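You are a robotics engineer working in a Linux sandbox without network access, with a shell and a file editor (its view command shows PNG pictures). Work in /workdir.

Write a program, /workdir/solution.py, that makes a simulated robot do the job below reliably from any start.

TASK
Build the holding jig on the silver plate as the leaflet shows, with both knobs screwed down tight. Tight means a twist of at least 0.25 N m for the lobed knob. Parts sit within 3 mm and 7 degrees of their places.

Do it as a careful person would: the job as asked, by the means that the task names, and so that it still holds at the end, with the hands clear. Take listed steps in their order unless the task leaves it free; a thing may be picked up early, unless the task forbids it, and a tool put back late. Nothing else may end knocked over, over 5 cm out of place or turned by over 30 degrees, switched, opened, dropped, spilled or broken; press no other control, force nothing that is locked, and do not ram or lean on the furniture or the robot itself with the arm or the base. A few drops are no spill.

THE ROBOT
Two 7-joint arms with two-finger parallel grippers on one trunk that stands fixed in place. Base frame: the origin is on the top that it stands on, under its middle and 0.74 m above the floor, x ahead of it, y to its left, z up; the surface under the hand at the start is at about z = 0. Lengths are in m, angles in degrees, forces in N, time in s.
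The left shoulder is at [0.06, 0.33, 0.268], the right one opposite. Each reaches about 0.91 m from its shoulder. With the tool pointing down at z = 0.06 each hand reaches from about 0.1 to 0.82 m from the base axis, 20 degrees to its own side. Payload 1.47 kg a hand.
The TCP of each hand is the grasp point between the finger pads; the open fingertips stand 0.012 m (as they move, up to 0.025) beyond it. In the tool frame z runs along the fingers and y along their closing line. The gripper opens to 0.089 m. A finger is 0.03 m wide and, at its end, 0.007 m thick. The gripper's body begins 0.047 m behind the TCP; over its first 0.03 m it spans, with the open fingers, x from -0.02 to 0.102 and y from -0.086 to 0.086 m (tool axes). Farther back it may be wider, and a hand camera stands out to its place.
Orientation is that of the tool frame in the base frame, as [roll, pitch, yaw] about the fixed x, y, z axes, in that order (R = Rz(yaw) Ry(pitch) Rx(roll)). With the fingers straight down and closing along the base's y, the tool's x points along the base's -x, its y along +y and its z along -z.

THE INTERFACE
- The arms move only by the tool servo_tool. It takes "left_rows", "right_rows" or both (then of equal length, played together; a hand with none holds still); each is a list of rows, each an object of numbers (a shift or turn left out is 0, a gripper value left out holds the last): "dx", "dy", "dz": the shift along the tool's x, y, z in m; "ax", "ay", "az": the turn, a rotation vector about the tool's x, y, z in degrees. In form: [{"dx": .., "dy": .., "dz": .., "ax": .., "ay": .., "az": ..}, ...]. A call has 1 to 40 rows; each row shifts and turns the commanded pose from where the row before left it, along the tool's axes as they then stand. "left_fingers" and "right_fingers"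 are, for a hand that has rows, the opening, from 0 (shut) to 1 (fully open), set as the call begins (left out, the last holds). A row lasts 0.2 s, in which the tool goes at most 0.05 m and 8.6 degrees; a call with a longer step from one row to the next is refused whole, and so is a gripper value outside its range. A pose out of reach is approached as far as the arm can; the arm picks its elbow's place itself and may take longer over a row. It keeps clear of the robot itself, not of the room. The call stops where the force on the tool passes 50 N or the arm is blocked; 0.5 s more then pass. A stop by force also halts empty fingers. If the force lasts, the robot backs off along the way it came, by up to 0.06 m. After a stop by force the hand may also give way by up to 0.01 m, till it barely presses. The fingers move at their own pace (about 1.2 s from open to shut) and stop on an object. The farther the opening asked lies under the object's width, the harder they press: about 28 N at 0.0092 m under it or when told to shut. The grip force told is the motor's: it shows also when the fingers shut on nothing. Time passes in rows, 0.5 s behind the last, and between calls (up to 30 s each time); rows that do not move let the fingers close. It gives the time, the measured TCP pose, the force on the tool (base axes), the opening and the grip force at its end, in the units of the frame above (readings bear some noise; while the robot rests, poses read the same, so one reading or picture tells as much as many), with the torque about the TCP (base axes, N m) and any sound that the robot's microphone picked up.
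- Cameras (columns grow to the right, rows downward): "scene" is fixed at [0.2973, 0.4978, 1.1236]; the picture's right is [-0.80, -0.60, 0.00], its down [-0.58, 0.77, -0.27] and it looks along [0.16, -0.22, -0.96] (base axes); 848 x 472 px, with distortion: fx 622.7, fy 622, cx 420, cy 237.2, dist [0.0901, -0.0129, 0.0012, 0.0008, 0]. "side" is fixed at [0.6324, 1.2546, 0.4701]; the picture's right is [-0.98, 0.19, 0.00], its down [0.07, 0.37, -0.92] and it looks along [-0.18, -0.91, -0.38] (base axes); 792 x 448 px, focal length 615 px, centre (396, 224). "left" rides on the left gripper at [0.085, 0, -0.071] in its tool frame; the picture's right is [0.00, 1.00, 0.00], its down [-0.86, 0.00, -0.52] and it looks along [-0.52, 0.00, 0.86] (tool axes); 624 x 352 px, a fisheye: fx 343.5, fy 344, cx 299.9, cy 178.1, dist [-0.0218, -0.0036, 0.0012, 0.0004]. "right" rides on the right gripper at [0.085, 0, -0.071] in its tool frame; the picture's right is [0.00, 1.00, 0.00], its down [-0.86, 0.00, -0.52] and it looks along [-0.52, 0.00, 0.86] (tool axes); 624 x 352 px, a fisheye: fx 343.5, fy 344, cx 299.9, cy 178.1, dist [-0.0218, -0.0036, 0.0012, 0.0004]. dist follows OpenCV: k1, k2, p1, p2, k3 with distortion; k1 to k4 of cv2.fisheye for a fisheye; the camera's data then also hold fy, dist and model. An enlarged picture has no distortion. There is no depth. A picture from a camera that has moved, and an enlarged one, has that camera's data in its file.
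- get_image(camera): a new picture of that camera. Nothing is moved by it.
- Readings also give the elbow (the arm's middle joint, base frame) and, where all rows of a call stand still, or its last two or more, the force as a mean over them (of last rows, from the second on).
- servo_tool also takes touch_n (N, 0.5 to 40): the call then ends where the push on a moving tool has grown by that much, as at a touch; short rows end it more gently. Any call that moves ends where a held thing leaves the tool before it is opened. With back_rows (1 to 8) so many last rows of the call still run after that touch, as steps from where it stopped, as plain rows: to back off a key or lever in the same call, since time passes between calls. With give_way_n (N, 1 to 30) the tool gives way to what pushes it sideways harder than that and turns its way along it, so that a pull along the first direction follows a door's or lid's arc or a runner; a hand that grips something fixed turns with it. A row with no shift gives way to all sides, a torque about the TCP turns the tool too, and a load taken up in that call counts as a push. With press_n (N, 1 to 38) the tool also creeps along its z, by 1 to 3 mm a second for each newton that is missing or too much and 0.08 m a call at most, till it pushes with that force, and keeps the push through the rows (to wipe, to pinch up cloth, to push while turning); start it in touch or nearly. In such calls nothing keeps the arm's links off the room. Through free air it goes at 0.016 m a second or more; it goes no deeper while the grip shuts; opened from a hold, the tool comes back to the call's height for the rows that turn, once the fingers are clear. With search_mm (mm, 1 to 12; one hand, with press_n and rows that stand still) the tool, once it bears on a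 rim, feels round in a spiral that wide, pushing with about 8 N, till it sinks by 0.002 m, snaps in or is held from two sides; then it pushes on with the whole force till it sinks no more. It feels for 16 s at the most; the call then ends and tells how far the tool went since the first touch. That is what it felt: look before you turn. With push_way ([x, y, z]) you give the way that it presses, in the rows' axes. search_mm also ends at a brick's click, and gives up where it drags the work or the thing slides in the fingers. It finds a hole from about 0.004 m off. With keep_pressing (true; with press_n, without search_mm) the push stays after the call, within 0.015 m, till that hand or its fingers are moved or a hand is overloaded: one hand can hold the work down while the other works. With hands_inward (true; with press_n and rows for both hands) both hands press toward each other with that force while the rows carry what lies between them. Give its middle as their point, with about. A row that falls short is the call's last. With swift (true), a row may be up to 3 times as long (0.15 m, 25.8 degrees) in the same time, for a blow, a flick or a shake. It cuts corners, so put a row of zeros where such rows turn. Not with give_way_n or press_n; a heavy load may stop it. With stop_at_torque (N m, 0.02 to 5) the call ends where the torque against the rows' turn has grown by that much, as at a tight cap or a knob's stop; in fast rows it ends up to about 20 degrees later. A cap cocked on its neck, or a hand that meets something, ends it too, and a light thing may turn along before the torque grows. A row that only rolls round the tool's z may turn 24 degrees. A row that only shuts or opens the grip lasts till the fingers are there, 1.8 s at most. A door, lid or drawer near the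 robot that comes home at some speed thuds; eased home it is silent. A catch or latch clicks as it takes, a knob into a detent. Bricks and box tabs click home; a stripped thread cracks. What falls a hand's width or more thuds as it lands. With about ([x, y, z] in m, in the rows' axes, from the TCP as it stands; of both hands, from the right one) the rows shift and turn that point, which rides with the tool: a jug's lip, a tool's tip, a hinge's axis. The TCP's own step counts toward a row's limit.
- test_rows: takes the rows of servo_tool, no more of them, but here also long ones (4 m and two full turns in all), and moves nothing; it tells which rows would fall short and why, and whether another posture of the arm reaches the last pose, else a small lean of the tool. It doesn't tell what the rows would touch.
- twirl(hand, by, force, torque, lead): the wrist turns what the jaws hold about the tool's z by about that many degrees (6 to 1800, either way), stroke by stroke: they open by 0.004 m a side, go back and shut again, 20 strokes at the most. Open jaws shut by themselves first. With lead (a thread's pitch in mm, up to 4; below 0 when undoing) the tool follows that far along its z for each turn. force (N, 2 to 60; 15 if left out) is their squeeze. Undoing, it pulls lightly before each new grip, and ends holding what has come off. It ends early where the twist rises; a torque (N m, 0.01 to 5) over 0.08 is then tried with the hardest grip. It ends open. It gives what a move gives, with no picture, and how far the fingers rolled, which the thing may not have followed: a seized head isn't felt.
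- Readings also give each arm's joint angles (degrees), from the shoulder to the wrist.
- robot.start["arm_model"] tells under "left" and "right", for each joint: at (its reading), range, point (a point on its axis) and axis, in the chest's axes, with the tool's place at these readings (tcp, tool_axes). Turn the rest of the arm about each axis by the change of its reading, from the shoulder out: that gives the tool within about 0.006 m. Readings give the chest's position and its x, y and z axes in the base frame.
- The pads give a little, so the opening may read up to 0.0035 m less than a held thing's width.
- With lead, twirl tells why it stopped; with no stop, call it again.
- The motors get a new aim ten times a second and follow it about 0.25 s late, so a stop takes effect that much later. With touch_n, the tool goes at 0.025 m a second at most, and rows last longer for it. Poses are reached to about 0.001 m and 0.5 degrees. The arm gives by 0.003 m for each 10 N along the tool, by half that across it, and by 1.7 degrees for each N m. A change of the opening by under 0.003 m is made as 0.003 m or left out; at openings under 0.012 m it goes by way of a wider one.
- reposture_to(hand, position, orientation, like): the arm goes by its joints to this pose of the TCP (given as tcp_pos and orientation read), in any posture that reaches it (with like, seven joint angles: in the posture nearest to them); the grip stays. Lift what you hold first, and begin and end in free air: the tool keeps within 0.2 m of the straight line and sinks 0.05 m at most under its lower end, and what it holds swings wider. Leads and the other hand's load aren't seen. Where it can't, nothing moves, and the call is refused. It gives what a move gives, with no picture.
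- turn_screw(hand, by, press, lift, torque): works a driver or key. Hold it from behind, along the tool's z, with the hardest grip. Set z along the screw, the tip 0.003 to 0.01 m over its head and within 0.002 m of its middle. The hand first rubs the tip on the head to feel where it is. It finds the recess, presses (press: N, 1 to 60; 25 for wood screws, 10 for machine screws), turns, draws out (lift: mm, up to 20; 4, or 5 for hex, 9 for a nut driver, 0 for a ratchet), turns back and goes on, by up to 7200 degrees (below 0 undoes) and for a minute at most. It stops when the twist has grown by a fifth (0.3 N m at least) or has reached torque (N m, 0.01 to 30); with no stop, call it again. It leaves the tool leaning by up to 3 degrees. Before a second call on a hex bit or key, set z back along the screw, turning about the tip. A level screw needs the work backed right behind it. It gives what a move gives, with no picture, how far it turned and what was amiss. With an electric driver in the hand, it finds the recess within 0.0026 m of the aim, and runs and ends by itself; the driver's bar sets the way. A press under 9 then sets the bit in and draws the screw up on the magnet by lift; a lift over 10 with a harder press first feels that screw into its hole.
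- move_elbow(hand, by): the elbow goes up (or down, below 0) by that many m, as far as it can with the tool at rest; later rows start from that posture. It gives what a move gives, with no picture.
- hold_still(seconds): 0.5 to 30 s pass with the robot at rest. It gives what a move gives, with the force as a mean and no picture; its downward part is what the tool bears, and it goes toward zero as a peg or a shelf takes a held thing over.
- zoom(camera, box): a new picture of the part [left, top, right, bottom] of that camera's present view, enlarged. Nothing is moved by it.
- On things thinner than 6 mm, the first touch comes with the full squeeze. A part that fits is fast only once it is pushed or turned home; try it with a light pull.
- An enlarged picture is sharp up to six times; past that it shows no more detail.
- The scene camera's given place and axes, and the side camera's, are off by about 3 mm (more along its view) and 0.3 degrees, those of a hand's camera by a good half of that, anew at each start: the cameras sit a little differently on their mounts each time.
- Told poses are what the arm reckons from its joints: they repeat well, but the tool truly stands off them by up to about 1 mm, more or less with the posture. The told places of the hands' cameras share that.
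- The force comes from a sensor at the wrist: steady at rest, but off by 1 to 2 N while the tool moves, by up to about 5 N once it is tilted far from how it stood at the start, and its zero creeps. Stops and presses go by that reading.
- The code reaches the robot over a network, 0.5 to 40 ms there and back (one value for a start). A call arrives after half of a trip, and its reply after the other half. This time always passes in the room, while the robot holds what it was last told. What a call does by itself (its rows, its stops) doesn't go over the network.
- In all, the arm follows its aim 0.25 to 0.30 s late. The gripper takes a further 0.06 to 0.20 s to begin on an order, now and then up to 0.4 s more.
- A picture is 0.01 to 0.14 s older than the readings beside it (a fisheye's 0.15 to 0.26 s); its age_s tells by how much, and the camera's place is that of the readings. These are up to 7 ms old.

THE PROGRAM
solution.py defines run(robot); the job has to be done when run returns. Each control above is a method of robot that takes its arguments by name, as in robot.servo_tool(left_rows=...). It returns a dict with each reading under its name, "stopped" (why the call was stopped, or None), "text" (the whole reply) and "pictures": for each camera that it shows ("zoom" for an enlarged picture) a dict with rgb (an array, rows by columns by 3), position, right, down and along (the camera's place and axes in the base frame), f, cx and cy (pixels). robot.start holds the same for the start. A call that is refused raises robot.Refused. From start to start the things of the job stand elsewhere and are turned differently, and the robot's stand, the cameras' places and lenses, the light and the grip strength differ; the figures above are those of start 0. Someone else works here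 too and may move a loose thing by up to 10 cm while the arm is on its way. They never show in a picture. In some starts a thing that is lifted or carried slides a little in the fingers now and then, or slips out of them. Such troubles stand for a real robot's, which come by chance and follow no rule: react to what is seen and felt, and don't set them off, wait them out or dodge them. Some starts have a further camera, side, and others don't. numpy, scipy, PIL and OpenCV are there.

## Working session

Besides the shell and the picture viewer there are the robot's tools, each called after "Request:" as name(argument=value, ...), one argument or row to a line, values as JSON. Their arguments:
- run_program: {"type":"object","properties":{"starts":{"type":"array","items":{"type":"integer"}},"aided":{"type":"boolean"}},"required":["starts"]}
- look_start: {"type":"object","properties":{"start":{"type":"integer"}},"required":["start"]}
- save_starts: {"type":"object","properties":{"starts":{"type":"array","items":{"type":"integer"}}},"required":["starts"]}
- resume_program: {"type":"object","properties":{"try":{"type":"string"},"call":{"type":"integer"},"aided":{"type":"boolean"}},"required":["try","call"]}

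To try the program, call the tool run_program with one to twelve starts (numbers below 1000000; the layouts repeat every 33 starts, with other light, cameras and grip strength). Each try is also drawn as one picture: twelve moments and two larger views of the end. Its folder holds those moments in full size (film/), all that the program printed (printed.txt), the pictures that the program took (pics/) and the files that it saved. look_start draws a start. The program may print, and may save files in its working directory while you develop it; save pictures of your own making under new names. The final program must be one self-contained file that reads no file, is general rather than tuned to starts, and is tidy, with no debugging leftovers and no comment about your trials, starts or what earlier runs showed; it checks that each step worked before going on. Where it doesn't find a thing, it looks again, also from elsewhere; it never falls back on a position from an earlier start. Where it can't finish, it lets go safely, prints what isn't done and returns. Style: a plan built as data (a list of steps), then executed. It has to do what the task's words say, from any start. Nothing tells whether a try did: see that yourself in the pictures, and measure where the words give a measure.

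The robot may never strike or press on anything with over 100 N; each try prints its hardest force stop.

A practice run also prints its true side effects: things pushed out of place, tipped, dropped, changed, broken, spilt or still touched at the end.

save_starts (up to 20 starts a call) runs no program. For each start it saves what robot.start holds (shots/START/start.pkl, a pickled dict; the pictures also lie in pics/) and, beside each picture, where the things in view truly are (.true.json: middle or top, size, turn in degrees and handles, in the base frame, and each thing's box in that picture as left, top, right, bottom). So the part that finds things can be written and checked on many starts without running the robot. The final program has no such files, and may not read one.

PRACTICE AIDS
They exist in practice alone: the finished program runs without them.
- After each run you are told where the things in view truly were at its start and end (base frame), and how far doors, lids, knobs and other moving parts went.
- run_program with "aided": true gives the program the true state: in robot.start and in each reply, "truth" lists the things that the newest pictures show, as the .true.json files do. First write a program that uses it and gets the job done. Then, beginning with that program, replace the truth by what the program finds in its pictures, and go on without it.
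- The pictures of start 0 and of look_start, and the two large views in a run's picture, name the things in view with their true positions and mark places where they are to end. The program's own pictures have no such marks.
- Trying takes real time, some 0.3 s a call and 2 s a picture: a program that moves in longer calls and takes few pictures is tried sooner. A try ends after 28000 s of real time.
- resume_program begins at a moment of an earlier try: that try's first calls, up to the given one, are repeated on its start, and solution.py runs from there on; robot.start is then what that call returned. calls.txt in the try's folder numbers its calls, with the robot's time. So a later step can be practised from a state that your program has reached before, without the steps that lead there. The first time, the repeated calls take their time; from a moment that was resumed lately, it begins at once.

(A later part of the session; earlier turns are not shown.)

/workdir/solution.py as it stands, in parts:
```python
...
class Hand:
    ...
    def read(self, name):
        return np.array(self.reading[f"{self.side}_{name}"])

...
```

Request:
run_program(
  starts=[33,34,35,36,37,38,39,40,42,44,45,46],
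  aided=true,
)

```text
start 33: the program ran to its end; ended at 1743 s after 608 calls; force stops 0; side effects: none; picture: runs/015_start33/film.png
truly, at the start (base frame, m): jig plate middle [0.454, 0.338, 0.06], turned -135.0 degrees; riser block middle [0.687, 0.341, 0.021], turned 110.0 degrees; load cell middle [0.725, 0.416, 0.016], turned -133.0 degrees; rest pad middle [0.567, 0.542, 0.029], turned -137.0 degrees; probe holder middle [0.831, 0.449, 0.017], turned 58.0 degrees; touch probe middle [0.635, 0.518, 0.041], turned -137.0 degrees; stop post middle [0.591, 0.477, 0.047], turned -137.0 degrees; clamp tower middle [0.783, 0.566, 0.057], turned -137.0 degrees; clamp arm middle [0.744, 0.619, 0.032], turned -137.0 degrees; brass washer middle [0.696, 0.662, 0.032], turned -137.0 degrees; riser block middle [0.263, -0.071, 0.021], turned 138.0 degrees; load cell middle [0.362, 0.018, 0.016], turned -37.0 degrees; rest pad middle [0.121, 0.115, 0.029], turned -138.0 degrees; probe holder middle [0.305, -0.063, 0.017], turned 6.0 degrees; touch probe middle [0.188, 0.09, 0.041], turned -138.0 degrees; stop post middle [0.144, 0.05, 0.047], turned -138.0 degrees
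truly, at the end (base frame, m): jig plate middle [0.454, 0.338, 0.06], turned -135.0 degrees; riser block middle [0.436, 0.294, 0.028], turned 45.0 degrees; load cell middle [0.498, 0.357, 0.055], turned -133.0 degrees; rest pad middle [0.499, 0.357, 0.07], turned 31.0 degrees; probe holder middle [0.382, 0.349, 0.033], turned -134.0 degrees; touch probe middle [0.451, 0.403, 0.069], turned -172.0 degrees; stop post middle [0.534, 0.319, 0.043], turned -100.0 degrees; clamp tower middle [0.391, 0.251, 0.053], turned 45.0 degrees; clamp arm middle [0.529, 0.388, 0.093], turned -135.0 degrees; brass washer middle [0.537, 0.396, 0.105], turned -120.0 degrees; riser block middle [0.498, 0.357, 0.028], turned 45.0 degrees; load cell middle [0.436, 0.294, 0.055], turned 109.0 degrees; rest pad middle [0.437, 0.294, 0.07], turned 30.0 degrees; probe holder middle [0.444, 0.411, 0.033], turned -135.0 degrees; touch probe middle [0.389, 0.341, 0.069], turned 15.0 degrees; stop post middle [0.473, 0.257, 0.043], turned -58.0 degrees

start 34: the program ran to its end; ended at 1091 s after 367 calls; force stops 0; side effects: none; picture: runs/015_start34/film.png
truly, at the start (base frame, m): jig plate middle [0.454, 0.338, 0.06], turned -135.0 degrees; riser block middle [0.8, 0.45, 0.021], turned 41.0 degrees; load cell middle [0.677, 0.554, 0.029], turned -135.0 degrees; rest pad middle [0.564, 0.531, 0.029], turned -135.0 degrees; probe holder middle [0.695, 0.401, 0.017], turned 136.0 degrees; touch probe middle [0.632, 0.509, 0.041], turned -135.0 degrees; stop post middle [0.59, 0.467, 0.047], turned -135.0 degrees; clamp tower middle [0.779, 0.562, 0.057], turned -135.0 degrees; clamp arm middle [0.737, 0.614, 0.032], turned -135.0 degrees; brass washer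 middle [0.688, 0.655, 0.032], turned -135.0 degrees; riser block middle [0.349, 0.046, 0.021], turned -38.0 degrees; load cell middle [0.25, 0.127, 0.029], turned -135.0 degrees; rest pad middle [0.136, 0.104, 0.029], turned -135.0 degrees; probe holder middle [0.262, -0.025, 0.024], turned -179.0 degrees; touch probe middle [0.205, 0.082, 0.041], turned -135.0 degrees; stop post middle [0.163, 0.04, 0.047], turned -135.0 degrees
truly, at the end (base frame, m): jig plate middle [0.454, 0.338, 0.06], turned -135.0 degrees; riser block middle [0.435, 0.294, 0.028], turned -135.0 degrees; load cell middle [0.498, 0.356, 0.055], turned -150.0 degrees; rest pad middle [0.498, 0.357, 0.07], turned -105.0 degrees; probe holder middle [0.382, 0.348, 0.033], turned -135.0 degrees; touch probe middle [0.451, 0.403, 0.069], turned -91.0 degrees; stop post middle [0.535, 0.319, 0.043], turned -134.0 degrees; clamp tower middle [0.391, 0.251, 0.053], turned 45.0 degrees; clamp arm middle [0.404, 0.264, 0.093], turned 45.0 degrees; brass washer middle [0.537, 0.396, 0.105], turned 121.0 degrees; riser block middle [0.498, 0.356, 0.028], turned 45.0 degrees; load cell middle [0.436, 0.294, 0.055], turned -44.0 degrees; rest pad middle [0.436, 0.294, 0.07], turned -15.0 degrees; probe holder middle [0.444, 0.41, 0.033], turned -135.0 degrees; touch probe middle [0.389, 0.341, 0.069], turned 56.0 degrees; stop post middle [0.473, 0.257, 0.043], turned -107.0 degrees

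start 35: the program ran to its end; ended at 1482 s after 497 calls; force stops 0; side effects: none; picture: runs/015_start35/film.png
truly, at the start (base frame, m): jig plate middle [0.454, 0.338, 0.06], turned -135.0 degrees; riser block middle [0.677, 0.339, 0.021], turned 67.0 degrees; load cell middle [0.742, 0.443, 0.016], turned -46.0 degrees; rest pad middle [0.564, 0.531, 0.029], turned -135.0 degrees; probe holder middle [0.861, 0.481, 0.017], turned 90.0 degrees; touch probe middle [0.632, 0.509, 0.041], turned -135.0 degrees; stop post middle [0.59, 0.467, 0.047], turned -135.0 degrees; clamp tower middle [0.779, 0.562, 0.057], turned -135.0 degrees; clamp arm middle [0.737, 0.614, 0.032], turned -135.0 degrees; brass washer middle [0.688, 0.655, 0.032], turned -135.0 degrees; riser block middle [0.296, -0.041, 0.021], turned 122.0 degrees; load cell middle [0.25, 0.127, 0.029], turned -135.0 degrees; rest pad middle [0.136, 0.104, 0.029], turned -135.0 degrees; probe holder middle [0.344, 0.057, 0.023], turned -136.0 degrees; touch probe middle [0.205, 0.082, 0.041], turned -135.0 degrees; stop post middle [0.163, 0.04, 0.047], turned -135.0 degrees
truly, at the end (base frame, m): jig plate middle [0.454, 0.338, 0.06], turned -135.0 degrees; riser block middle [0.498, 0.356, 0.028], turned 45.0 degrees; load cell middle [0.499, 0.356, 0.055], turned -85.0 degrees; rest pad middle [0.499, 0.356, 0.07], turned -165.0 degrees; probe holder middle [0.382, 0.348, 0.033], turned -135.0 degrees; touch probe middle [0.451, 0.403, 0.069], turned -179.0 degrees; stop post middle [0.536, 0.319, 0.043], turned -91.0 degrees; clamp tower middle [0.392, 0.251, 0.053], turned 46.0 degrees; clamp arm middle [0.405, 0.263, 0.093], turned 45.0 degrees; brass washer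 middle [0.537, 0.396, 0.105], turned -121.0 degrees; riser block middle [0.436, 0.294, 0.028], turned 45.0 degrees; load cell middle [0.436, 0.294, 0.055], turned 75.0 degrees; rest pad middle [0.437, 0.294, 0.07], turned 30.0 degrees; probe holder middle [0.444, 0.41, 0.033], turned -135.0 degrees; touch probe middle [0.39, 0.341, 0.069], turned 34.0 degrees; stop post middle [0.473, 0.256, 0.043], turned -61.0 degrees

start 36: the program ran to its end; ended at 1225 s after 442 calls; force stops 0; side effects: none; picture: runs/015_start36/film.png
truly, at the start (base frame, m): jig plate middle [0.427, 0.375, 0.06], turned 136.0 degrees; riser block middle [0.676, 0.358, 0.021], turned -36.0 degrees; load cell middle [0.676, 0.562, 0.029], turned -130.0 degrees; rest pad middle [0.565, 0.529, 0.029], turned -130.0 degrees; probe holder middle [0.73, 0.446, 0.017], turned -123.0 degrees; touch probe middle [0.636, 0.513, 0.041], turned -130.0 degrees; stop post middle [0.597, 0.467, 0.047], turned -130.0 degrees; clamp tower middle [0.776, 0.58, 0.057], turned -130.0 degrees; clamp arm middle [0.73, 0.628, 0.032], turned -130.0 degrees; brass washer middle [0.677, 0.664, 0.032], turned -130.0 degrees; riser block middle [0.23, -0.087, 0.021], turned -44.0 degrees; load cell middle [0.373, 0.022, 0.016], turned -96.0 degrees; rest pad middle [0.124, 0.101, 0.029], turned -131.0 degrees; probe holder middle [0.312, -0.008, 0.017], turned 164.0 degrees; touch probe middle [0.194, 0.084, 0.041], turned -131.0 degrees; stop post middle [0.155, 0.039, 0.047], turned -131.0 degrees
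truly, at the end (base frame, m): jig plate middle [0.427, 0.375, 0.06], turned 136.0 degrees; riser block middle [0.446, 0.331, 0.028], turned 135.0 degrees; load cell middle [0.447, 0.331, 0.055], turned -29.0 degrees; rest pad middle [0.447, 0.331, 0.07], turned -149.0 degrees; probe holder middle [0.499, 0.386, 0.033], turned 136.0 degrees; touch probe middle [0.492, 0.378, 0.069], turned -76.0 degrees; stop post middle [0.409, 0.293, 0.043], turned 179.0 degrees; clamp tower middle [0.338, 0.436, 0.053], turned -44.0 degrees; clamp arm middle [0.351, 0.423, 0.093], turned -44.0 degrees; brass washer middle [0.342, 0.432, 0.105], turned 7.0 degrees; riser block middle [0.383, 0.393, 0.028], turned -45.0 degrees; load cell middle [0.383, 0.393, 0.055], turned 111.0 degrees; rest pad middle [0.383, 0.393, 0.07], turned -149.0 degrees; probe holder middle [0.436, 0.447, 0.033], turned 136.0 degrees; touch probe middle [0.429, 0.439, 0.069], turned -33.0 degrees; stop post middle [0.346, 0.355, 0.043], turned 28.0 degrees

start 37: the program ran to its end; ended at 1140 s after 393 calls; force stops 0; side effects: none; picture: runs/015_start37/film.png
truly, at the start (base frame, m): jig plate middle [0.419, 0.303, 0.06], turned -135.0 degrees; riser block middle [0.7, 0.354, 0.021], turned 155.0 degrees; load cell middle [0.643, 0.506, 0.029], turned -136.0 degrees; rest pad middle [0.53, 0.486, 0.029], turned -136.0 degrees; probe holder middle [0.68, 0.451, 0.037], turned -136.0 degrees; touch probe middle [0.598, 0.463, 0.041], turned -136.0 degrees; stop post middle [0.555, 0.421, 0.047], turned -136.0 degrees; clamp tower middle [0.745, 0.513, 0.057], turned -136.0 degrees; clamp arm middle [0.705, 0.565, 0.032], turned -136.0 degrees; brass washer middle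 [0.657, 0.608, 0.032], turned -136.0 degrees; riser block middle [0.255, -0.059, 0.021], turned 55.0 degrees; load cell middle [0.214, 0.091, 0.029], turned -135.0 degrees; rest pad middle [0.101, 0.069, 0.029], turned -135.0 degrees; probe holder middle [0.28, -0.02, 0.024], turned -79.0 degrees; touch probe middle [0.17, 0.047, 0.041], turned -135.0 degrees; stop post middle [0.127, 0.004, 0.047], turned -135.0 degrees
truly, at the end (base frame, m): jig plate middle [0.419, 0.303, 0.06], turned -135.0 degrees; riser block middle [0.463, 0.321, 0.028], turned -135.0 degrees; load cell middle [0.463, 0.32, 0.055], turned -60.0 degrees; rest pad middle [0.463, 0.32, 0.07], turned -150.0 degrees; probe holder middle [0.409, 0.375, 0.033], turned -135.0 degrees; touch probe middle [0.417, 0.367, 0.069], turned -177.0 degrees; stop post middle [0.5, 0.283, 0.043], turned -91.0 degrees; clamp tower middle [0.357, 0.214, 0.053], turned 44.0 degrees; clamp arm middle [0.494, 0.352, 0.093], turned -134.0 degrees; brass washer middle [0.502, 0.36, 0.105], turned -60.0 degrees; riser block middle [0.401, 0.258, 0.028], turned -135.0 degrees; load cell middle [0.401, 0.258, 0.055], turned -1.0 degrees; rest pad middle [0.402, 0.258, 0.07], turned 106.0 degrees; probe holder middle [0.346, 0.312, 0.033], turned -135.0 degrees; touch probe middle [0.354, 0.305, 0.069], turned 44.0 degrees; stop post middle [0.438, 0.221, 0.043], turned -62.0 degrees

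start 38: the program ran to its end; ended at 1240 s after 435 calls; force stops 0; side effects: none; picture: runs/015_start38/film.png
truly, at the start (base frame, m): jig plate middle [0.433, 0.364, 0.06], turned -55.0 degrees; riser block middle [0.718, 0.375, 0.021], turned -27.0 degrees; load cell middle [0.68, 0.577, 0.029], turned -128.0 degrees; rest pad middle [0.571, 0.541, 0.029], turned -128.0 degrees; probe holder middle [0.755, 0.405, 0.017], turned -27.0 degrees; touch probe middle [0.642, 0.527, 0.041], turned -128.0 degrees; stop post middle [0.605, 0.48, 0.047], turned -128.0 degrees; clamp tower middle [0.781, 0.598, 0.057], turned -128.0 degrees; clamp arm middle [0.733, 0.644, 0.032], turned -128.0 degrees; brass washer middle [0.679, 0.679, 0.032], turned -128.0 degrees; riser block middle [0.269, -0.031, 0.021], turned 28.0 degrees; load cell middle [0.327, 0.003, 0.016], turned 145.0 degrees; rest pad middle [0.089, 0.137, 0.029], turned -145.0 degrees; probe holder middle [0.403, 0.079, 0.017], turned 161.0 degrees; touch probe middle [0.153, 0.104, 0.041], turned -145.0 degrees; stop post middle [0.104, 0.069, 0.047], turned -145.0 degrees
truly, at the end (base frame, m): jig plate middle [0.433, 0.364, 0.06], turned -55.0 degrees; riser block middle [0.424, 0.411, 0.028], turned -55.0 degrees; load cell middle [0.424, 0.41, 0.055], turned 155.0 degrees; rest pad middle [0.425, 0.41, 0.07], turned -169.0 degrees; probe holder middle [0.361, 0.367, 0.033], turned -55.0 degrees; touch probe middle [0.37, 0.373, 0.069], turned -132.0 degrees; stop post middle [0.467, 0.441, 0.043], turned 125.0 degrees; clamp tower middle [0.509, 0.288, 0.053], turned 124.0 degrees; clamp arm middle [0.499, 0.302, 0.093], turned 124.0 degrees; brass washer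 middle [0.506, 0.292, 0.105], turned 79.0 degrees; riser block middle [0.474, 0.338, 0.028], turned 125.0 degrees; load cell middle [0.474, 0.338, 0.055], turned 124.0 degrees; rest pad middle [0.474, 0.337, 0.07], turned -176.0 degrees; probe holder middle [0.411, 0.295, 0.033], turned -56.0 degrees; touch probe middle [0.42, 0.3, 0.069], turned 167.0 degrees; stop post middle [0.517, 0.369, 0.043], turned -128.0 degrees

start 39: the program ran to its end; ended at 1282 s after 435 calls; force stops 0; side effects: none; picture: runs/015_start39/film.png
truly, at the start (base frame, m): jig plate middle [0.454, 0.338, 0.06], turned -135.0 degrees; riser block middle [0.764, 0.424, 0.021], turned -77.0 degrees; load cell middle [0.681, 0.581, 0.029], turned -131.0 degrees; rest pad middle [0.57, 0.552, 0.029], turned -131.0 degrees; probe holder middle [0.722, 0.529, 0.037], turned -131.0 degrees; touch probe middle [0.64, 0.534, 0.041], turned -131.0 degrees; stop post middle [0.6, 0.489, 0.047], turned -131.0 degrees; clamp tower middle [0.782, 0.596, 0.057], turned -131.0 degrees; clamp arm middle [0.738, 0.645, 0.032], turned -131.0 degrees; brass washer middle [0.686, 0.684, 0.032], turned -131.0 degrees; riser block middle [0.23, -0.086, 0.021], turned -37.0 degrees; load cell middle [0.249, 0.123, 0.029], turned -134.0 degrees; rest pad middle [0.136, 0.099, 0.029], turned -134.0 degrees; probe holder middle [0.398, -0.016, 0.017], turned 30.0 degrees; touch probe middle [0.205, 0.078, 0.041], turned -134.0 degrees; stop post middle [0.163, 0.035, 0.047], turned -134.0 degrees
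truly, at the end (base frame, m): jig plate middle [0.454, 0.338, 0.06], turned -135.0 degrees; riser block middle [0.436, 0.294, 0.028], turned 45.0 degrees; load cell middle [0.499, 0.357, 0.055], turned 76.0 degrees; rest pad middle [0.499, 0.357, 0.07], turned 173.0 degrees; probe holder middle [0.444, 0.411, 0.033], turned -135.0 degrees; touch probe middle [0.452, 0.403, 0.069], turned -146.0 degrees; stop post middle [0.536, 0.319, 0.043], turned 135.0 degrees; clamp tower middle [0.392, 0.251, 0.053], turned 46.0 degrees; clamp arm middle [0.405, 0.263, 0.093], turned 44.0 degrees; brass washer middle [0.538, 0.396, 0.105], turned -121.0 degrees; riser block middle [0.498, 0.357, 0.028], turned -134.0 degrees; load cell middle [0.437, 0.294, 0.055], turned -150.0 degrees; rest pad middle [0.437, 0.294, 0.07], turned -15.0 degrees; probe holder middle [0.382, 0.348, 0.033], turned -135.0 degrees; touch probe middle [0.39, 0.341, 0.069], turned 34.0 degrees; stop post middle [0.474, 0.257, 0.043], turned -104.0 degrees

start 40: the program ran to its end; ended at 1229 s after 408 calls; force stops 0; side effects: none; picture: runs/015_start40/film.png
truly, at the start (base frame, m): jig plate middle [0.489, 0.373, 0.06], turned -135.0 degrees; riser block middle [0.795, 0.463, 0.021], turned 12.0 degrees; load cell middle [0.711, 0.602, 0.029], turned -136.0 degrees; rest pad middle [0.597, 0.582, 0.029], turned -136.0 degrees; probe holder middle [0.712, 0.448, 0.024], turned -133.0 degrees; touch probe middle [0.665, 0.559, 0.041], turned -136.0 degrees; stop post middle [0.622, 0.517, 0.047], turned -136.0 degrees; clamp tower middle [0.813, 0.608, 0.057], turned -136.0 degrees; clamp arm middle [0.773, 0.661, 0.032], turned -136.0 degrees; brass washer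 middle [0.725, 0.704, 0.032], turned -136.0 degrees; riser block middle [0.341, 0.018, 0.021], turned 106.0 degrees; load cell middle [0.274, -0.045, 0.016], turned 156.0 degrees; rest pad middle [0.129, 0.191, 0.029], turned -152.0 degrees; probe holder middle [0.452, 0.095, 0.017], turned 110.0 degrees; touch probe middle [0.188, 0.15, 0.041], turned -152.0 degrees; stop post middle [0.135, 0.122, 0.047], turned -152.0 degrees
truly, at the end (base frame, m): jig plate middle [0.489, 0.373, 0.06], turned -135.0 degrees; riser block middle [0.471, 0.33, 0.028], turned 45.0 degrees; load cell middle [0.534, 0.392, 0.055], turned -104.0 degrees; rest pad middle [0.535, 0.392, 0.07], turned -105.0 degrees; probe holder middle [0.48, 0.446, 0.033], turned -135.0 degrees; touch probe middle [0.487, 0.439, 0.069], turned -134.0 degrees; stop post middle [0.571, 0.354, 0.043], turned -59.0 degrees; clamp tower middle [0.428, 0.286, 0.053], turned 46.0 degrees; clamp arm middle [0.44, 0.298, 0.093], turned 45.0 degrees; brass washer middle [0.431, 0.29, 0.105], turned -122.0 degrees; riser block middle [0.534, 0.392, 0.028], turned 45.0 degrees; load cell middle [0.472, 0.33, 0.055], turned -135.0 degrees; rest pad middle [0.472, 0.33, 0.07], turned -29.0 degrees; probe holder middle [0.417, 0.384, 0.033], turned -135.0 degrees; touch probe middle [0.425, 0.376, 0.069], turned 7.0 degrees; stop post middle [0.509, 0.293, 0.043], turned -15.0 degrees

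start 42: the program ran to its end; ended at 1323 s after 449 calls; force stops 0; side effects: none; picture: runs/015_start42/film.png
truly, at the start (base frame, m): jig plate middle [0.454, 0.338, 0.06], turned -135.0 degrees; riser block middle [0.731, 0.417, 0.021], turned -79.0 degrees; load cell middle [0.681, 0.373, 0.016], turned 143.0 degrees; rest pad middle [0.572, 0.546, 0.029], turned -130.0 degrees; probe holder middle [0.824, 0.412, 0.017], turned 47.0 degrees; touch probe middle [0.643, 0.531, 0.041], turned -130.0 degrees; stop post middle [0.605, 0.485, 0.047], turned -130.0 degrees; clamp tower middle [0.784, 0.598, 0.057], turned -130.0 degrees; clamp arm middle [0.737, 0.645, 0.032], turned -130.0 degrees; brass washer middle [0.685, 0.682, 0.032], turned -130.0 degrees; riser block middle [0.301, -0.047, 0.021], turned 59.0 degrees; load cell middle [0.364, 0.009, 0.016], turned -134.0 degrees; rest pad middle [0.122, 0.12, 0.029], turned -148.0 degrees; probe holder middle [0.261, 0.055, 0.037], turned -148.0 degrees; touch probe middle [0.184, 0.083, 0.041], turned -148.0 degrees; stop post middle [0.133, 0.051, 0.047], turned -148.0 degrees
truly, at the end (base frame, m): jig plate middle [0.454, 0.338, 0.06], turned -135.0 degrees; riser block middle [0.498, 0.356, 0.028], turned 45.0 degrees; load cell middle [0.436, 0.294, 0.055], turned -169.0 degrees; rest pad middle [0.499, 0.357, 0.07], turned -150.0 degrees; probe holder middle [0.382, 0.347, 0.033], turned -135.0 degrees; touch probe middle [0.452, 0.403, 0.069], turned -163.0 degrees; stop post middle [0.536, 0.319, 0.043], turned -134.0 degrees; clamp tower middle [0.392, 0.25, 0.053], turned 45.0 degrees; clamp arm middle [0.404, 0.263, 0.093], turned 45.0 degrees; brass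 washer middle [0.538, 0.396, 0.105], turned 56.0 degrees; riser block middle [0.436, 0.294, 0.028], turned -134.0 degrees; load cell middle [0.499, 0.356, 0.055], turned 147.0 degrees; rest pad middle [0.437, 0.294, 0.07], turned 179.0 degrees; probe holder middle [0.444, 0.41, 0.033], turned -134.0 degrees; touch probe middle [0.389, 0.34, 0.069], turned 47.0 degrees; stop post middle [0.474, 0.257, 0.043], turned -73.0 degrees

start 44: the program ran to its end; ended at 1092 s after 366 calls; force stops 0; side effects: none; picture: runs/015_start44/film.png
truly, at the start (base frame, m): jig plate middle [0.454, 0.338, 0.06], turned -135.0 degrees; riser block middle [0.713, 0.405, 0.021], turned -125.0 degrees; load cell middle [0.662, 0.566, 0.029], turned -128.0 degrees; rest pad middle [0.552, 0.531, 0.029], turned -128.0 degrees; probe holder middle [0.806, 0.431, 0.017], turned 34.0 degrees; touch probe middle [0.623, 0.517, 0.041], turned -128.0 degrees; stop post middle [0.585, 0.47, 0.047], turned -128.0 degrees; clamp tower middle [0.762, 0.587, 0.057], turned -128.0 degrees; clamp arm middle [0.715, 0.633, 0.032], turned -128.0 degrees; brass washer middle [0.661, 0.669, 0.032], turned -128.0 degrees; riser block middle [0.257, -0.052, 0.021], turned 103.0 degrees; load cell middle [0.25, 0.127, 0.029], turned -135.0 degrees; rest pad middle [0.136, 0.104, 0.029], turned -135.0 degrees; probe holder middle [0.345, 0.06, 0.024], turned -147.0 degrees; touch probe middle [0.205, 0.082, 0.041], turned -135.0 degrees; stop post middle [0.163, 0.04, 0.047], turned -135.0 degrees
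truly, at the end (base frame, m): jig plate middle [0.454, 0.338, 0.06], turned -135.0 degrees; riser block middle [0.498, 0.356, 0.028], turned 45.0 degrees; load cell middle [0.498, 0.356, 0.055], turned -149.0 degrees; rest pad middle [0.499, 0.356, 0.07], turned 166.0 degrees; probe holder middle [0.382, 0.347, 0.033], turned -135.0 degrees; touch probe middle [0.452, 0.402, 0.069], turned -149.0 degrees; stop post middle [0.536, 0.319, 0.043], turned -122.0 degrees; clamp tower middle [0.392, 0.25, 0.053], turned 45.0 degrees; clamp arm middle [0.53, 0.388, 0.093], turned -134.0 degrees; brass washer middle [0.537, 0.396, 0.105], turned 1.0 degrees; riser block middle [0.436, 0.294, 0.028], turned 45.0 degrees; load cell middle [0.436, 0.293, 0.055], turned -45.0 degrees; rest pad middle [0.436, 0.293, 0.07], turned -14.0 degrees; probe holder middle [0.444, 0.41, 0.033], turned -135.0 degrees; touch probe middle [0.39, 0.34, 0.069], turned 57.0 degrees; stop post middle [0.474, 0.256, 0.043], turned -29.0 degrees

start 45: the program ran to its end; ended at 1448 s after 476 calls; force stops 0; side effects: none; picture: runs/015_start45/film.png
truly, at the start (base frame, m): jig plate middle [0.454, 0.338, 0.06], turned -135.0 degrees; riser block middle [0.692, 0.384, 0.021], turned -9.0 degrees; load cell middle [0.666, 0.567, 0.029], turned -137.0 degrees; rest pad middle [0.552, 0.548, 0.029], turned -137.0 degrees; probe holder middle [0.834, 0.421, 0.017], turned 33.0 degrees; touch probe middle [0.619, 0.524, 0.041], turned -137.0 degrees; stop post middle [0.576, 0.483, 0.047], turned -137.0 degrees; clamp tower middle [0.768, 0.571, 0.057], turned -137.0 degrees; clamp arm middle [0.728, 0.625, 0.032], turned -137.0 degrees; brass washer middle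 [0.68, 0.668, 0.032], turned -137.0 degrees; riser block middle [0.34, 0.018, 0.021], turned -49.0 degrees; load cell middle [0.305, -0.023, 0.016], turned -160.0 degrees; rest pad middle [0.124, 0.11, 0.029], turned -129.0 degrees; probe holder middle [0.277, 0.093, 0.037], turned -129.0 degrees; touch probe middle [0.194, 0.095, 0.041], turned -129.0 degrees; stop post middle [0.156, 0.048, 0.047], turned -129.0 degrees
truly, at the end (base frame, m): jig plate middle [0.454, 0.338, 0.06], turned -135.0 degrees; riser block middle [0.498, 0.356, 0.028], turned 45.0 degrees; load cell middle [0.499, 0.356, 0.055], turned -120.0 degrees; rest pad middle [0.499, 0.356, 0.07], turned -90.0 degrees; probe holder middle [0.838, 0.421, 0.017], turned 33.0 degrees; touch probe middle [0.619, 0.524, 0.041], turned -137.0 degrees; stop post middle [0.535, 0.319, 0.043], turned -121.0 degrees; clamp tower middle [0.768, 0.571, 0.057], turned -137.0 degrees; clamp arm middle [0.728, 0.625, 0.032], turned -137.0 degrees; brass washer middle [0.68, 0.668, 0.032], turned -137.0 degrees; riser block middle [0.436, 0.294, 0.028], turned -135.0 degrees; load cell middle [0.436, 0.294, 0.055], turned 77.0 degrees; rest pad middle [0.436, 0.294, 0.07], turned -15.0 degrees; probe holder middle [0.444, 0.41, 0.033], turned -136.0 degrees; touch probe middle [0.194, 0.095, 0.041], turned -129.0 degrees; stop post middle [0.474, 0.257, 0.043], turned 18.0 degrees
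Stopped: the right probe holder could not be seated: the probe holder lies where it cannot be grasped.
Not done: right probe holder, left touch probe, right touch probe, left clamp tower, right clamp tower, left clamp arm, right clamp arm, left brass washer, right brass washer, left lobed knob, right lobed knob

start 46: the program ran to its end; ended at 1244 s after 428 calls; force stops 0; side effects: none; picture: runs/015_start46/film.png
truly, at the start (base frame, m): jig plate middle [0.501, 0.33, 0.06], turned 140.0 degrees; riser block middle [0.678, 0.452, 0.032], turned -127.0 degrees; load cell middle [0.794, 0.439, 0.016], turned -19.0 degrees; rest pad middle [0.579, 0.533, 0.029], turned -127.0 degrees; probe holder middle [0.732, 0.521, 0.037], turned -127.0 degrees; touch probe middle [0.65, 0.52, 0.041], turned -127.0 degrees; stop post middle [0.613, 0.472, 0.047], turned -127.0 degrees; clamp tower middle [0.788, 0.592, 0.057], turned -127.0 degrees; clamp arm middle [0.74, 0.638, 0.032], turned -127.0 degrees; brass washer middle [0.686, 0.672, 0.032], turned -127.0 degrees; riser block middle [0.235, -0.069, 0.021], turned -136.0 degrees; load cell middle [0.234, 0.142, 0.029], turned -138.0 degrees; rest pad middle [0.12, 0.125, 0.029], turned -138.0 degrees; probe holder middle [0.379, -0.017, 0.017], turned 4.0 degrees; touch probe middle [0.187, 0.1, 0.041], turned -138.0 degrees; stop post middle [0.143, 0.059, 0.047], turned -138.0 degrees
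truly, at the end (base frame, m): jig plate middle [0.505, 0.332, 0.06], turned 141.0 degrees; riser block middle [0.528, 0.29, 0.028], turned 141.0 degrees; load cell middle [0.46, 0.345, 0.055], turned -113.0 degrees; rest pad middle [0.529, 0.29, 0.07], turned -157.0 degrees; probe holder middle [0.576, 0.35, 0.033], turned 141.0 degrees; touch probe middle [0.569, 0.341, 0.069], turned -3.0 degrees; stop post middle [0.495, 0.249, 0.043], turned 105.0 degrees; clamp tower middle [0.411, 0.384, 0.053], turned -38.0 degrees; clamp arm middle [0.424, 0.373, 0.093], turned -39.0 degrees; brass washer middle [0.416, 0.38, 0.105], turned 157.0 degrees; riser block middle [0.46, 0.345, 0.028], turned -38.0 degrees; load cell middle [0.529, 0.29, 0.055], turned 173.0 degrees; rest pad middle [0.46, 0.344, 0.07], turned -158.0 degrees; probe holder middle [0.507, 0.404, 0.033], turned 141.0 degrees; touch probe middle [0.501, 0.396, 0.069], turned -71.0 degrees; stop post middle [0.426, 0.304, 0.043], turned -114.0 degrees
```

```bash
cd /workdir; cp solution.py runs/sol_015.py; cat > sm.py <<'EOF'
# summary of a batch: setbacks and notable lines
import sys,glob,re
for d in sorted(glob.glob(f'runs/{sys.argv[1]}_start*'),key=lambda s:int(s.split('start')[1])):
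    if len(sys.argv)>2 and d.split('start')[1] not in sys.argv[2:]: continue
    print('---',d);step=-1;prev=None
    try: L=open(d+'/log.txt').read().splitlines()
    except OSError: continue
    for l in L:
        if '=== STEP' in l: step=l.split()[4];continue
        w=l.split(' ',2)
        if 'SETBACK' in l or (step!=-1 and ('identify' in l)) or ' drag' in l or ('twirl' in l and 'None' not in l) or ('measure' in l and float(l.split()[3])<0.6) or ('track' in l and float(l.split(']')[1].split()[0])<0.62) or ' laid' in l:
            t=w[2][:130]
            if t!=prev: print(step,w[0],w[1],t)
            prev=t
EOF
python sm.py 015 | cut -c1-150 | sed 's/the twist at the wrist rose to the torque asked for/TIGHT/; s/; the commanded pose.*//' | awk '/start45/{c=1} /start46/{c=0} {if(!c|| n++<22) print}'
```

```text
--- runs/015_start33
2 232 #24 SETBACK riser block the move was stopped in row 8 (left hand): the held thing left the tool
2 251 #26 identify 2 None 0
2 251 #26 identify 2 riser block[654.2 374.3 17.4 y-144.4 t90.0] 0.82
3 308 #31 laid riser block[462.7 628.9 18.0 y86.8 t90.0] 0.72 0.34
3 326 #32 SETBACK riser block the move was stopped in row 9 (left hand): the held thing left the tool
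3 341 #34 identify 2 riser block[444.2 609.5 49.5 y154.9 t56.1] 0.31
3 341 #34 identify 2 riser block[435.8 615.6 17.5 y86.5 t90.3] 0.82
3 392 #36 SETBACK riser block the riser block would not go in
3 403 #37 laid riser block[450.8 626.5 17.9 y88.8 t33.7] 6.61 33.91
3 420 #39 identify 2 riser block[462.3 629.6 19.3 y84.6 t35.6] 0.41
3 420 #39 identify 2 riser block[462.5 625.6 20.1 y89.7 t0.5] 0.86
8 595 #56 laid probe holder[461.4 627.5 22.8 y30.1 t30.6] 1.22 0.71
8 615 #57 SETBACK probe holder the move was stopped in row 20 (left hand): the held thing left the tool
8 633 #59 identify 2 None 0
8 633 #59 identify 2 probe holder[414.2 517.4 17.0 y-14.8 t94.9] 0.80
8 660 #61 laid probe holder[452.2 612.8 22.8 y7.2 t30.6] 9.37 38.63
8 676 #63 identify 2 probe holder[457.9 616.4 24.5 y-156.3 t29.2] 0.23
8 676 #63 identify 2 probe holder[495.2 621.8 17.1 y170.5 t95.3] 0.83
8 701 #65 laid probe holder[457.0 634.2 22.8 y-88.8 t30.6] 4.58 18.18
8 720 #67 identify 2 probe holder[457.6 632.3 22.7 y-88.2 t31.0] 0.84
9 776 #72 laid probe holder[462.4 627.3 16.7 y59.8 t110.0] 0.65 0.11
9 803 #74 laid probe holder[461.9 628.5 22.8 y29.7 t30.6] 1.04 0.70
9 822 #75 SETBACK probe holder the move was stopped in row 14 (left hand): the held thing left the tool
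9 839 #77 identify 2 None 0
9 839 #77 identify 2 probe holder[289.8 414.9 16.0 y-59.5 t110.0] 0.76
9 853 #78 SETBACK probe holder the move was stopped in row 7 (left hand): the held thing left the tool
9 868 #80 identify 2 None 0
9 868 #80 identify 2 probe holder[353.6 457.8 16.5 y-86.2 t110.0] 0.84
9 890 #82 laid probe holder[462.5 627.9 16.7 y29.9 t110.0] 0.59 0.11
9 916 #84 laid probe holder[461.8 628.4 22.8 y-150.0 t30.6] 0.95 0.51
10 1006 #89 SETBACK touch probe the touch probe would not go in
18 1467 #120 twirl 1194.75 TIGHT 6.97
19 1486 #122 SETBACK lobed knob the move was stopped in row 11 (left hand): the held thing left the tool
19 1506 #124 identify 2 None 0
19 1506 #124 identify 2 lobed knob[267.2 252.5 34.6 y-135.8 t44.6] 0.71
19 1506 #124 identify 2 lobed knob[267.1 252.5 34.6 y-178.5 t44.4] 0.72
19 1539 #127 laid lobed knob[462.4 627.8 10.8 y-60.0 t0.0] 1.08 1.34
19 1730 #130 twirl 854.88 TIGHT 7.99
--- runs/015_start34
9 370 #42 laid probe holder[460.3 631.6 22.8 y30.0 t30.6] 2.60 9.30
15 569 #61 SETBACK clamp arm the move was stopped in row 7 (left hand): the held thing left the tool
15 594 #63 identify 2 clamp arm[736.2 615.3 31.4 y-141.3 t0.5] 0.79
18 875 #75 twirl 879.64 TIGHT 7.82
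19 902 #78 laid lobed knob[462.2 627.7 10.8 y90.1 t0.0] 0.56 0.31
19 1077 #81 twirl 1671.31 TIGHT 7.79
--- runs/015_start35
3 214 #25 SETBACK riser block the move was stopped in row 7 (left hand): the held thing left the tool
3 266 #27 identify 2 None 0
3 266 #27 identify 2 riser block[334.5 11.8 17.8 y152.3 t34.3] 0.80
4 333 #31 SETBACK load cell the fingers did not close on the load cell
4 350 #33 identify 2 None 0
4 350 #33 identify 2 load cell[684.0 385.5 15.4 y-5.7 t0.8] 0.77
8 492 #47 laid probe holder[461.6 611.9 22.8 y-120.0 t30.6] 0.52 0.57
9 542 #52 laid probe holder[462.2 611.3 16.7 y59.6 t110.0] 0.79 0.36
9 563 #54 laid probe holder[462.4 611.8 22.8 y30.1 t30.6] 0.23 1.02
15 746 #73 SETBACK clamp arm the move was stopped in row 6 (left hand): the held thing left the tool
15 770 #75 identify 2 clamp arm[736.3 611.1 31.7 y-136.6 t1.5] 0.79
15 794 #77 laid clamp arm[462.9 611.5 6.5 y119.8 t5.9] 0.11 0.97
15 816 #79 laid clamp arm[462.5 611.8 6.5 y89.9 t5.9] 2.20 0.91
15 833 #81 laid clamp arm[462.6 611.6 6.5 y89.8 t5.9] 0.30 0.95
15 843 #82 SETBACK clamp arm the move was stopped in row 7 (left hand): the held thing left the tool
15 858 #84 identify 2 clamp arm[474.7 601.9 37.9 y-79.1 t6.0] 0.20
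15 858 #84 identify 2 clamp arm[455.3 606.0 6.5 y101.0 t6.0] 0.85
15 879 #86 laid clamp arm[462.6 611.7 6.5 y89.9 t5.9] 0.70 0.97
15 892 #87 SETBACK clamp arm the move was stopped in row 6 (left hand): the held thing left the tool
15 908 #89 identify 2 None 0
15 908 #89 identify 2 clamp arm[353.0 561.9 8.5 y88.0 t90.3] 0.66
15 908 #89 identify 2 clamp arm[353.3 561.9 8.8 y88.5 t93.7] 0.67
15 915 #90 identify 3 clamp arm[353.7 561.8 9.1 y87.5 t94.1] 0.62
15 915 #90 identify 3 clamp arm[353.2 561.8 8.6 y87.6 t90.7] 0.63
15 943 #92 laid clamp arm[460.6 613.0 8.8 y-149.7 t51.5] 0.61 3.80
15 948 #93 track clamp arm[459.2 614.4 8.8 y-149.6 t51.2] 0.61 (2.05 0.28)
18 1245 #104 twirl 1025.80 TIGHT 9.12
19 1272 #107 laid lobed knob[462.4 612.5 10.9 y-89.9 t0.0] 0.10 0.17
19 1470 #110 twirl 1479.84 TIGHT 6.08
--- runs/015_start36
0 120 #17 track stop post[597.6 467.5 47.7 y-127.7 t0.1] 0.60 (0.53 1.79)
0 139 #19 measure 0.46 (-0.29 -0.02 0.34) 0.94 0.46
5 272 #32 SETBACK load cell the move was stopped in row 7 (left hand): the held thing left the tool
5 294 #34 identify 2 load cell[419.5 136.7 64.2 y55.0 t1.2] 0.15
5 294 #34 identify 2 load cell[392.9 88.3 16.2 y-163.4 t90.0] 0.77
5 318 #36 laid load cell[479.1 595.4 14.7 y-61.3 t41.0] 0.31 1.76
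8 420 #47 laid probe holder[478.5 595.6 22.8 y29.9 t30.6] 0.29 0.79
9 477 #52 laid probe holder[476.2 599.7 22.8 y30.0 t30.6] 3.34 9.45
17 733 #78 laid brass washer[477.5 596.2 3.0 y120.1 t0.0] 4.11 10.08
17 752 #80 identify 2 brass washer[476.5 595.9 2.6 y-45.5 t0.4] 0.73
17 763 #80 drag (0.30 0.40 2.80) (20.00 34.64 0.00)
17 765 #80 dragged (-0.60 -0.80 3.90) brass washer[495.9 630.3 2.6 y-45.5 t0.4]
17 767 #80 SETBACK brass washer the brass washer lies where it cannot be grasped
17 784 #82 identify 2 brass washer[492.6 622.3 3.2 y-94.0 t0.3] 0.78
18 1002 #88 twirl 880.92 TIGHT 8.58
19 1028 #91 laid lobed knob[478.6 596.1 10.9 y89.9 t0.0] 0.17 0.20
19 1213 #94 twirl 1412.51 TIGHT 8.07
--- runs/015_start37
3 218 #22 SETBACK riser block the riser block would not go in
3 260 #24 laid riser block[452.0 634.9 17.9 y-118.7 t33.7] 6.60 33.95
3 277 #26 identify 2 None 0
3 277 #26 identify 2 riser block[463.0 630.4 20.1 y-119.9 t0.3] 0.80
9 457 #45 track probe holder[289.2 -18.0 24.1 y-79.3 t49.8] 0.59 (8.78 0.03)
18 918 #75 twirl 1240.27 TIGHT 6.75
19 946 #78 laid lobed knob[462.6 628.2 10.9 y90.0 t0.0] 1.40 0.24
19 1126 #81 twirl 1800.00 TIGHT 6.39
--- runs/015_start38
0 108 #16 track stop post[604.9 480.7 47.6 y-142.9 t0.0] 0.59 (0.16 0.08)
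1 135 #19 track stop post[103.6 69.0 47.5 y94.5 t0.1] 0.55 (1.79 0.71)
2 167 #22 SETBACK riser block the move was stopped in row 5 (left hand): the held thing left the tool
2 187 #24 identify 2 riser block[718.8 376.1 50.5 y60.2 t0.6] 0.41
2 187 #24 identify 2 riser block[719.2 376.0 19.9 y150.2 t0.3] 0.80
2 212 #26 laid riser block[474.9 627.0 17.9 y-88.6 t33.7] 6.58 33.91
2 229 #28 identify 2 riser block[461.1 623.2 17.5 y-80.2 t32.4] 0.40
2 229 #28 identify 2 riser block[462.9 626.9 20.0 y-89.5 t0.4] 0.84
6 369 #41 track rest pad[568.1 546.7 28.8 y-149.8 t0.0] 0.25 (6.27 6.81)
6 369 #41 SETBACK rest pad the rest pad is not where it was
6 387 #43 identify 2 rest pad[579.3 526.8 28.7 y-43.2 t0.3] 0.28
6 387 #43 identify 2 rest pad[583.3 513.8 28.3 y2.3 t0.1] 0.85
8 463 #51 laid probe holder[462.3 627.7 22.8 y30.2 t30.6] 0.32 0.29
9 525 #56 laid probe holder[462.8 628.3 22.8 y30.2 t30.6] 0.37 0.45
16 753 #79 laid brass washer[462.8 628.2 3.0 y-59.8 t0.0] 4.99 0.15
18 1001 #88 twirl 1065.58 TIGHT 7.71
19 1028 #91 laid lobed knob[462.1 627.9 10.8 y-89.8 t0.0] 0.08 0.27
19 1229 #94 twirl 635.49 TIGHT 7.90
--- runs/015_start39
3 328 #31 laid riser block[450.9 632.8 17.9 y-121.4 t33.7] 6.44 33.80
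3 345 #33 identify 2 None 0
3 345 #33 identify 2 riser block[478.3 656.8 17.1 y-30.7 t91.3] 0.78
3 368 #35 laid riser block[462.4 628.2 17.9 y-149.8 t33.7] 0.72 1.27
9 569 #55 laid probe holder[458.3 634.5 22.8 y29.6 t30.6] 6.08 19.20
9 587 #57 identify 2 probe holder[458.0 635.6 22.7 y30.0 t30.8] 0.80
18 1056 #87 twirl 934.25 TIGHT 7.48
19 1090 #91 laid lobed knob[462.4 628.3 10.9 y-89.8 t0.0] 2.64 1.19
19 1268 #94 twirl 1800.00 TIGHT 5.52
--- runs/015_start40
9 456 #48 laid probe holder[452.2 640.1 22.8 y-119.7 t30.6] 6.37 18.93
9 472 #50 identify 2 probe holder[454.3 639.9 22.9 y-119.7 t31.6] 0.79
9 487 #51 SETBACK probe holder the move was stopped in row 7 (left hand): the held thing left the tool
9 505 #53 identify 2 None 0
9 505 #53 identify 2 probe holder[436.6 520.5 23.2 y-127.8 t33.2] 0.76
18 954 #83 twirl 1116.83 TIGHT 6.69
19 961 #85 track lobed knob[199.2 239.0 33.3 y131.4 t0.2] 0.48 (10.90 13.08)
19 984 #87 laid lobed knob[445.6 643.7 10.9 y-179.6 t0.0] 9.97 2.27
19 1001 #89 identify 2 lobed knob[443.7 641.0 10.1 y-131.7 t0.4] 0.41
19 1001 #89 identify 2 lobed knob[446.2 640.6 13.5 y-123.3 t46.8] 0.69
19 1001 #89 identify 2 lobed knob[446.2 640.6 13.1 y-13.1 t45.4] 0.72
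19 1008 #90 identify 3 lobed knob[446.4 640.4 13.0 y-12.7 t45.7] 0.73
19 1030 #92 laid lobed knob[445.6 643.6 10.9 y-90.1 t0.0] 0.11 0.10
19 1219 #95 twirl 1198.23 TIGHT 6.63
--- runs/015_start42
2 246 #25 laid riser block[456.7 637.8 17.9 y29.7 t33.7] 6.32 33.39
2 263 #27 identify 2 riser block[461.5 622.9 17.6 y-154.9 t33.6] 0.43
2 263 #27 identify 2 riser block[462.6 626.2 19.9 y-150.6 t1.2] 0.81
4 331 #34 track load cell[681.4 373.9 14.4 y-134.9 t1.3] 0.00 (0.00 0.00)
4 331 #34 SETBACK load cell the load cell is not where it was
4 350 #36 identify 2 None 0
4 362 #38 identify 2 load cell[742.4 367.5 14.1 y176.0 t179.4] 0.67
4 362 #38 identify 2 load cell[742.4 367.5 14.1 y-68.3 t179.4] 0.67
4 367 #39 identify 3 load cell[742.4 367.4 14.0 y-147.3 t179.5] 0.71
5 428 #44 laid load cell[461.2 628.9 16.0 y-150.1 t90.0] 1.54 5.28
9 563 #58 laid probe holder[461.6 628.0 16.7 y60.3 t110.0] 1.05 0.20
9 584 #60 laid probe holder[461.7 627.8 22.8 y30.3 t30.6] 1.34 0.75
17 869 #86 laid brass washer[463.0 627.2 3.0 y-60.2 t180.0] 1.99 9.90
18 1092 #92 twirl 1524.34 TIGHT 6.93
19 1117 #95 laid lobed knob[462.3 628.5 10.9 y89.8 t0.0] 0.41 0.17
19 1312 #98 twirl 937.98 TIGHT 7.31
--- runs/015_start44
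8 350 #39 laid probe holder[462.2 35.7 22.8 y149.7 t30.6] 0.14 0.78
9 400 #44 laid probe holder[463.3 36.7 16.7 y-29.8 t110.0] 0.62 0.14
9 423 #46 laid probe holder[460.3 35.0 22.8 y120.0 t30.6] 0.98 4.08
18 879 #76 twirl 891.62 TIGHT 7.16
19 903 #79 laid lobed knob[461.8 35.9 10.8 y29.9 t0.0] 0.29 0.19
19 1078 #82 twirl 1800.00 TIGHT 6.66
--- runs/015_start45
9 420 #46 drag (-0.40 0.80 1.90) (-28.28 28.28 0.00)
9 422 #46 dragged (-0.30 0.40 -0.50) probe holder[805.0 449.3 15.8 y33.3 t110.1]
9 424 #46 SETBACK probe holder the probe holder lies where it cannot be grasped
9 451 #48 identify 2 probe holder[817.6 441.0 15.6 y33.4 t110.5] 0.30
9 451 #48 identify 2 probe holder[833.4 420.2 15.5 y33.3 t109.9] 0.84
9 466 #48 drag (-0.50 0.40 1.40) (-28.28 28.28 0.00)
9 469 #48 dragged (-0.10 0.30 -0.50) probe holder[804.9 448.3 15.5 y33.3 t109.9]
9 470 #48 SETBACK probe holder the probe holder lies where it cannot be grasped
9 495 #50 identify 2 probe holder[815.2 444.9 16.2 y32.9 t110.6] 0.28
9 495 #50 identify 2 probe holder[834.4 420.5 15.3 y32.5 t109.9] 0.82
9 509 #50 drag (-0.40 0.70 1.60) (-28.28 28.28 0.00)
9 512 #50 dragged (-0.40 0.40 -0.60) probe holder[807.3 448.5 15.3 y32.5 t109.9]
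9 514 #50 SETBACK probe holder the probe holder lies where it cannot be grasped
9 540 #52 identify 2 None 0
9 540 #52 identify 2 probe holder[835.4 420.0 14.5 y33.0 t110.0] 0.83
9 554 #52 drag (-1.40 0.70 0.90) (-28.28 28.28 0.00)
9 556 #52 dragged (-0.70 0.60 -0.10) probe holder[807.3 448.2 14.5 y33.0 t110.0]
9 558 #52 SETBACK probe holder the probe holder lies where it cannot be grasped
9 584 #54 identify 2 probe holder[819.6 440.7 15.7 y33.3 t110.0] 0.30
9 584 #54 identify 2 probe holder[836.1 420.4 15.4 y33.5 t110.4] 0.82
9 600 #54 drag (-0.40 0.50 1.20) (-34.64 20.00 0.00)
--- runs/015_start46
0 93 #12 track stop post[614.8 472.4 47.7 y-140.4 t0.1] 0.59 (1.35 2.05)
0 123 #14 measure 0.40 (-0.15 2.01 0.01) 2.72 0.40
0 127 #15 measure 0.19 (-0.34 -0.14 1.11) 0.10 0.21
0 130 #16 measure 0.39 (-0.06 1.79 0.01) 0.16 0.39
0 130 #16 SETBACK stop post the stop post is not in its seat
0 151 #18 identify 2 stop post[494.9 250.8 44.6 y-153.5 t0.3] 0.60
0 158 #19 identify 3 stop post[495.7 248.6 43.2 y-109.0 t0.2] 0.53
0 171 #21 identify 2 None 0
0 171 #21 identify 2 stop post[586.1 197.8 28.2 y-18.1 t86.2] 0.34
0 171 #21 identify 2 stop post[612.3 239.9 48.5 y-90.5 t132.2] 0.35
0 177 #22 identify 3 stop post[611.8 240.8 48.8 y175.4 t133.1] 0.25
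0 177 #22 identify 3 stop post[640.2 205.3 9.5 y133.4 t89.9] 0.41
0 188 #24 identify 2 None 0
0 188 #24 identify 2 stop post[604.9 356.6 25.5 y-124.4 t89.5] 0.36
0 194 #25 identify 3 stop post[602.4 354.4 22.1 y48.8 t91.4] 0.41
0 210 #27 identify 2 None 0
0 210 #27 identify 2 stop post[370.6 -65.6 38.0 y4.6 t0.2] 0.25
0 220 #29 identify 2 None 0
0 220 #29 identify 2 stop post[247.3 -102.8 7.5 y-45.3 t90.0] 0.23
0 220 #29 identify 2 stop post[243.1 -111.0 17.7 y-44.1 t71.8] 0.23
0 231 #31 identify 2 stop post[495.5 248.8 43.2 y-136.2 t0.0] 0.71
0 238 #32 identify 3 stop post[495.6 248.8 43.2 y99.1 t0.1] 0.65
0 249 #33 track stop post[495.7 248.8 43.3 y-171.0 t0.1] 0.49 (0.19 0.05)
1 294 #38 measure 0.57 (0.31 -0.11 0.52) 0.12 0.57
3 340 #42 SETBACK riser block the move was stopped in row 25 (left hand): the held thing left the tool
3 360 #44 identify 2 riser block[464.4 361.6 92.4 y-11.1 t1.4] 0.35
3 360 #44 identify 2 riser block[484.7 378.0 35.1 y-38.2 t89.4] 0.81
9 551 #64 laid probe holder[460.1 631.2 22.8 y30.3 t30.6] 2.90 9.00
16 783 #87 laid brass washer[461.5 629.4 3.0 y-30.0 t180.0] 3.75 9.79
18 1018 #96 twirl 1021.46 TIGHT 7.42
19 1046 #99 laid lobed knob[463.0 627.6 10.8 y90.1 t0.0] 0.04 0.30
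19 1232 #102 twirl 938.59 TIGHT 8.01
```

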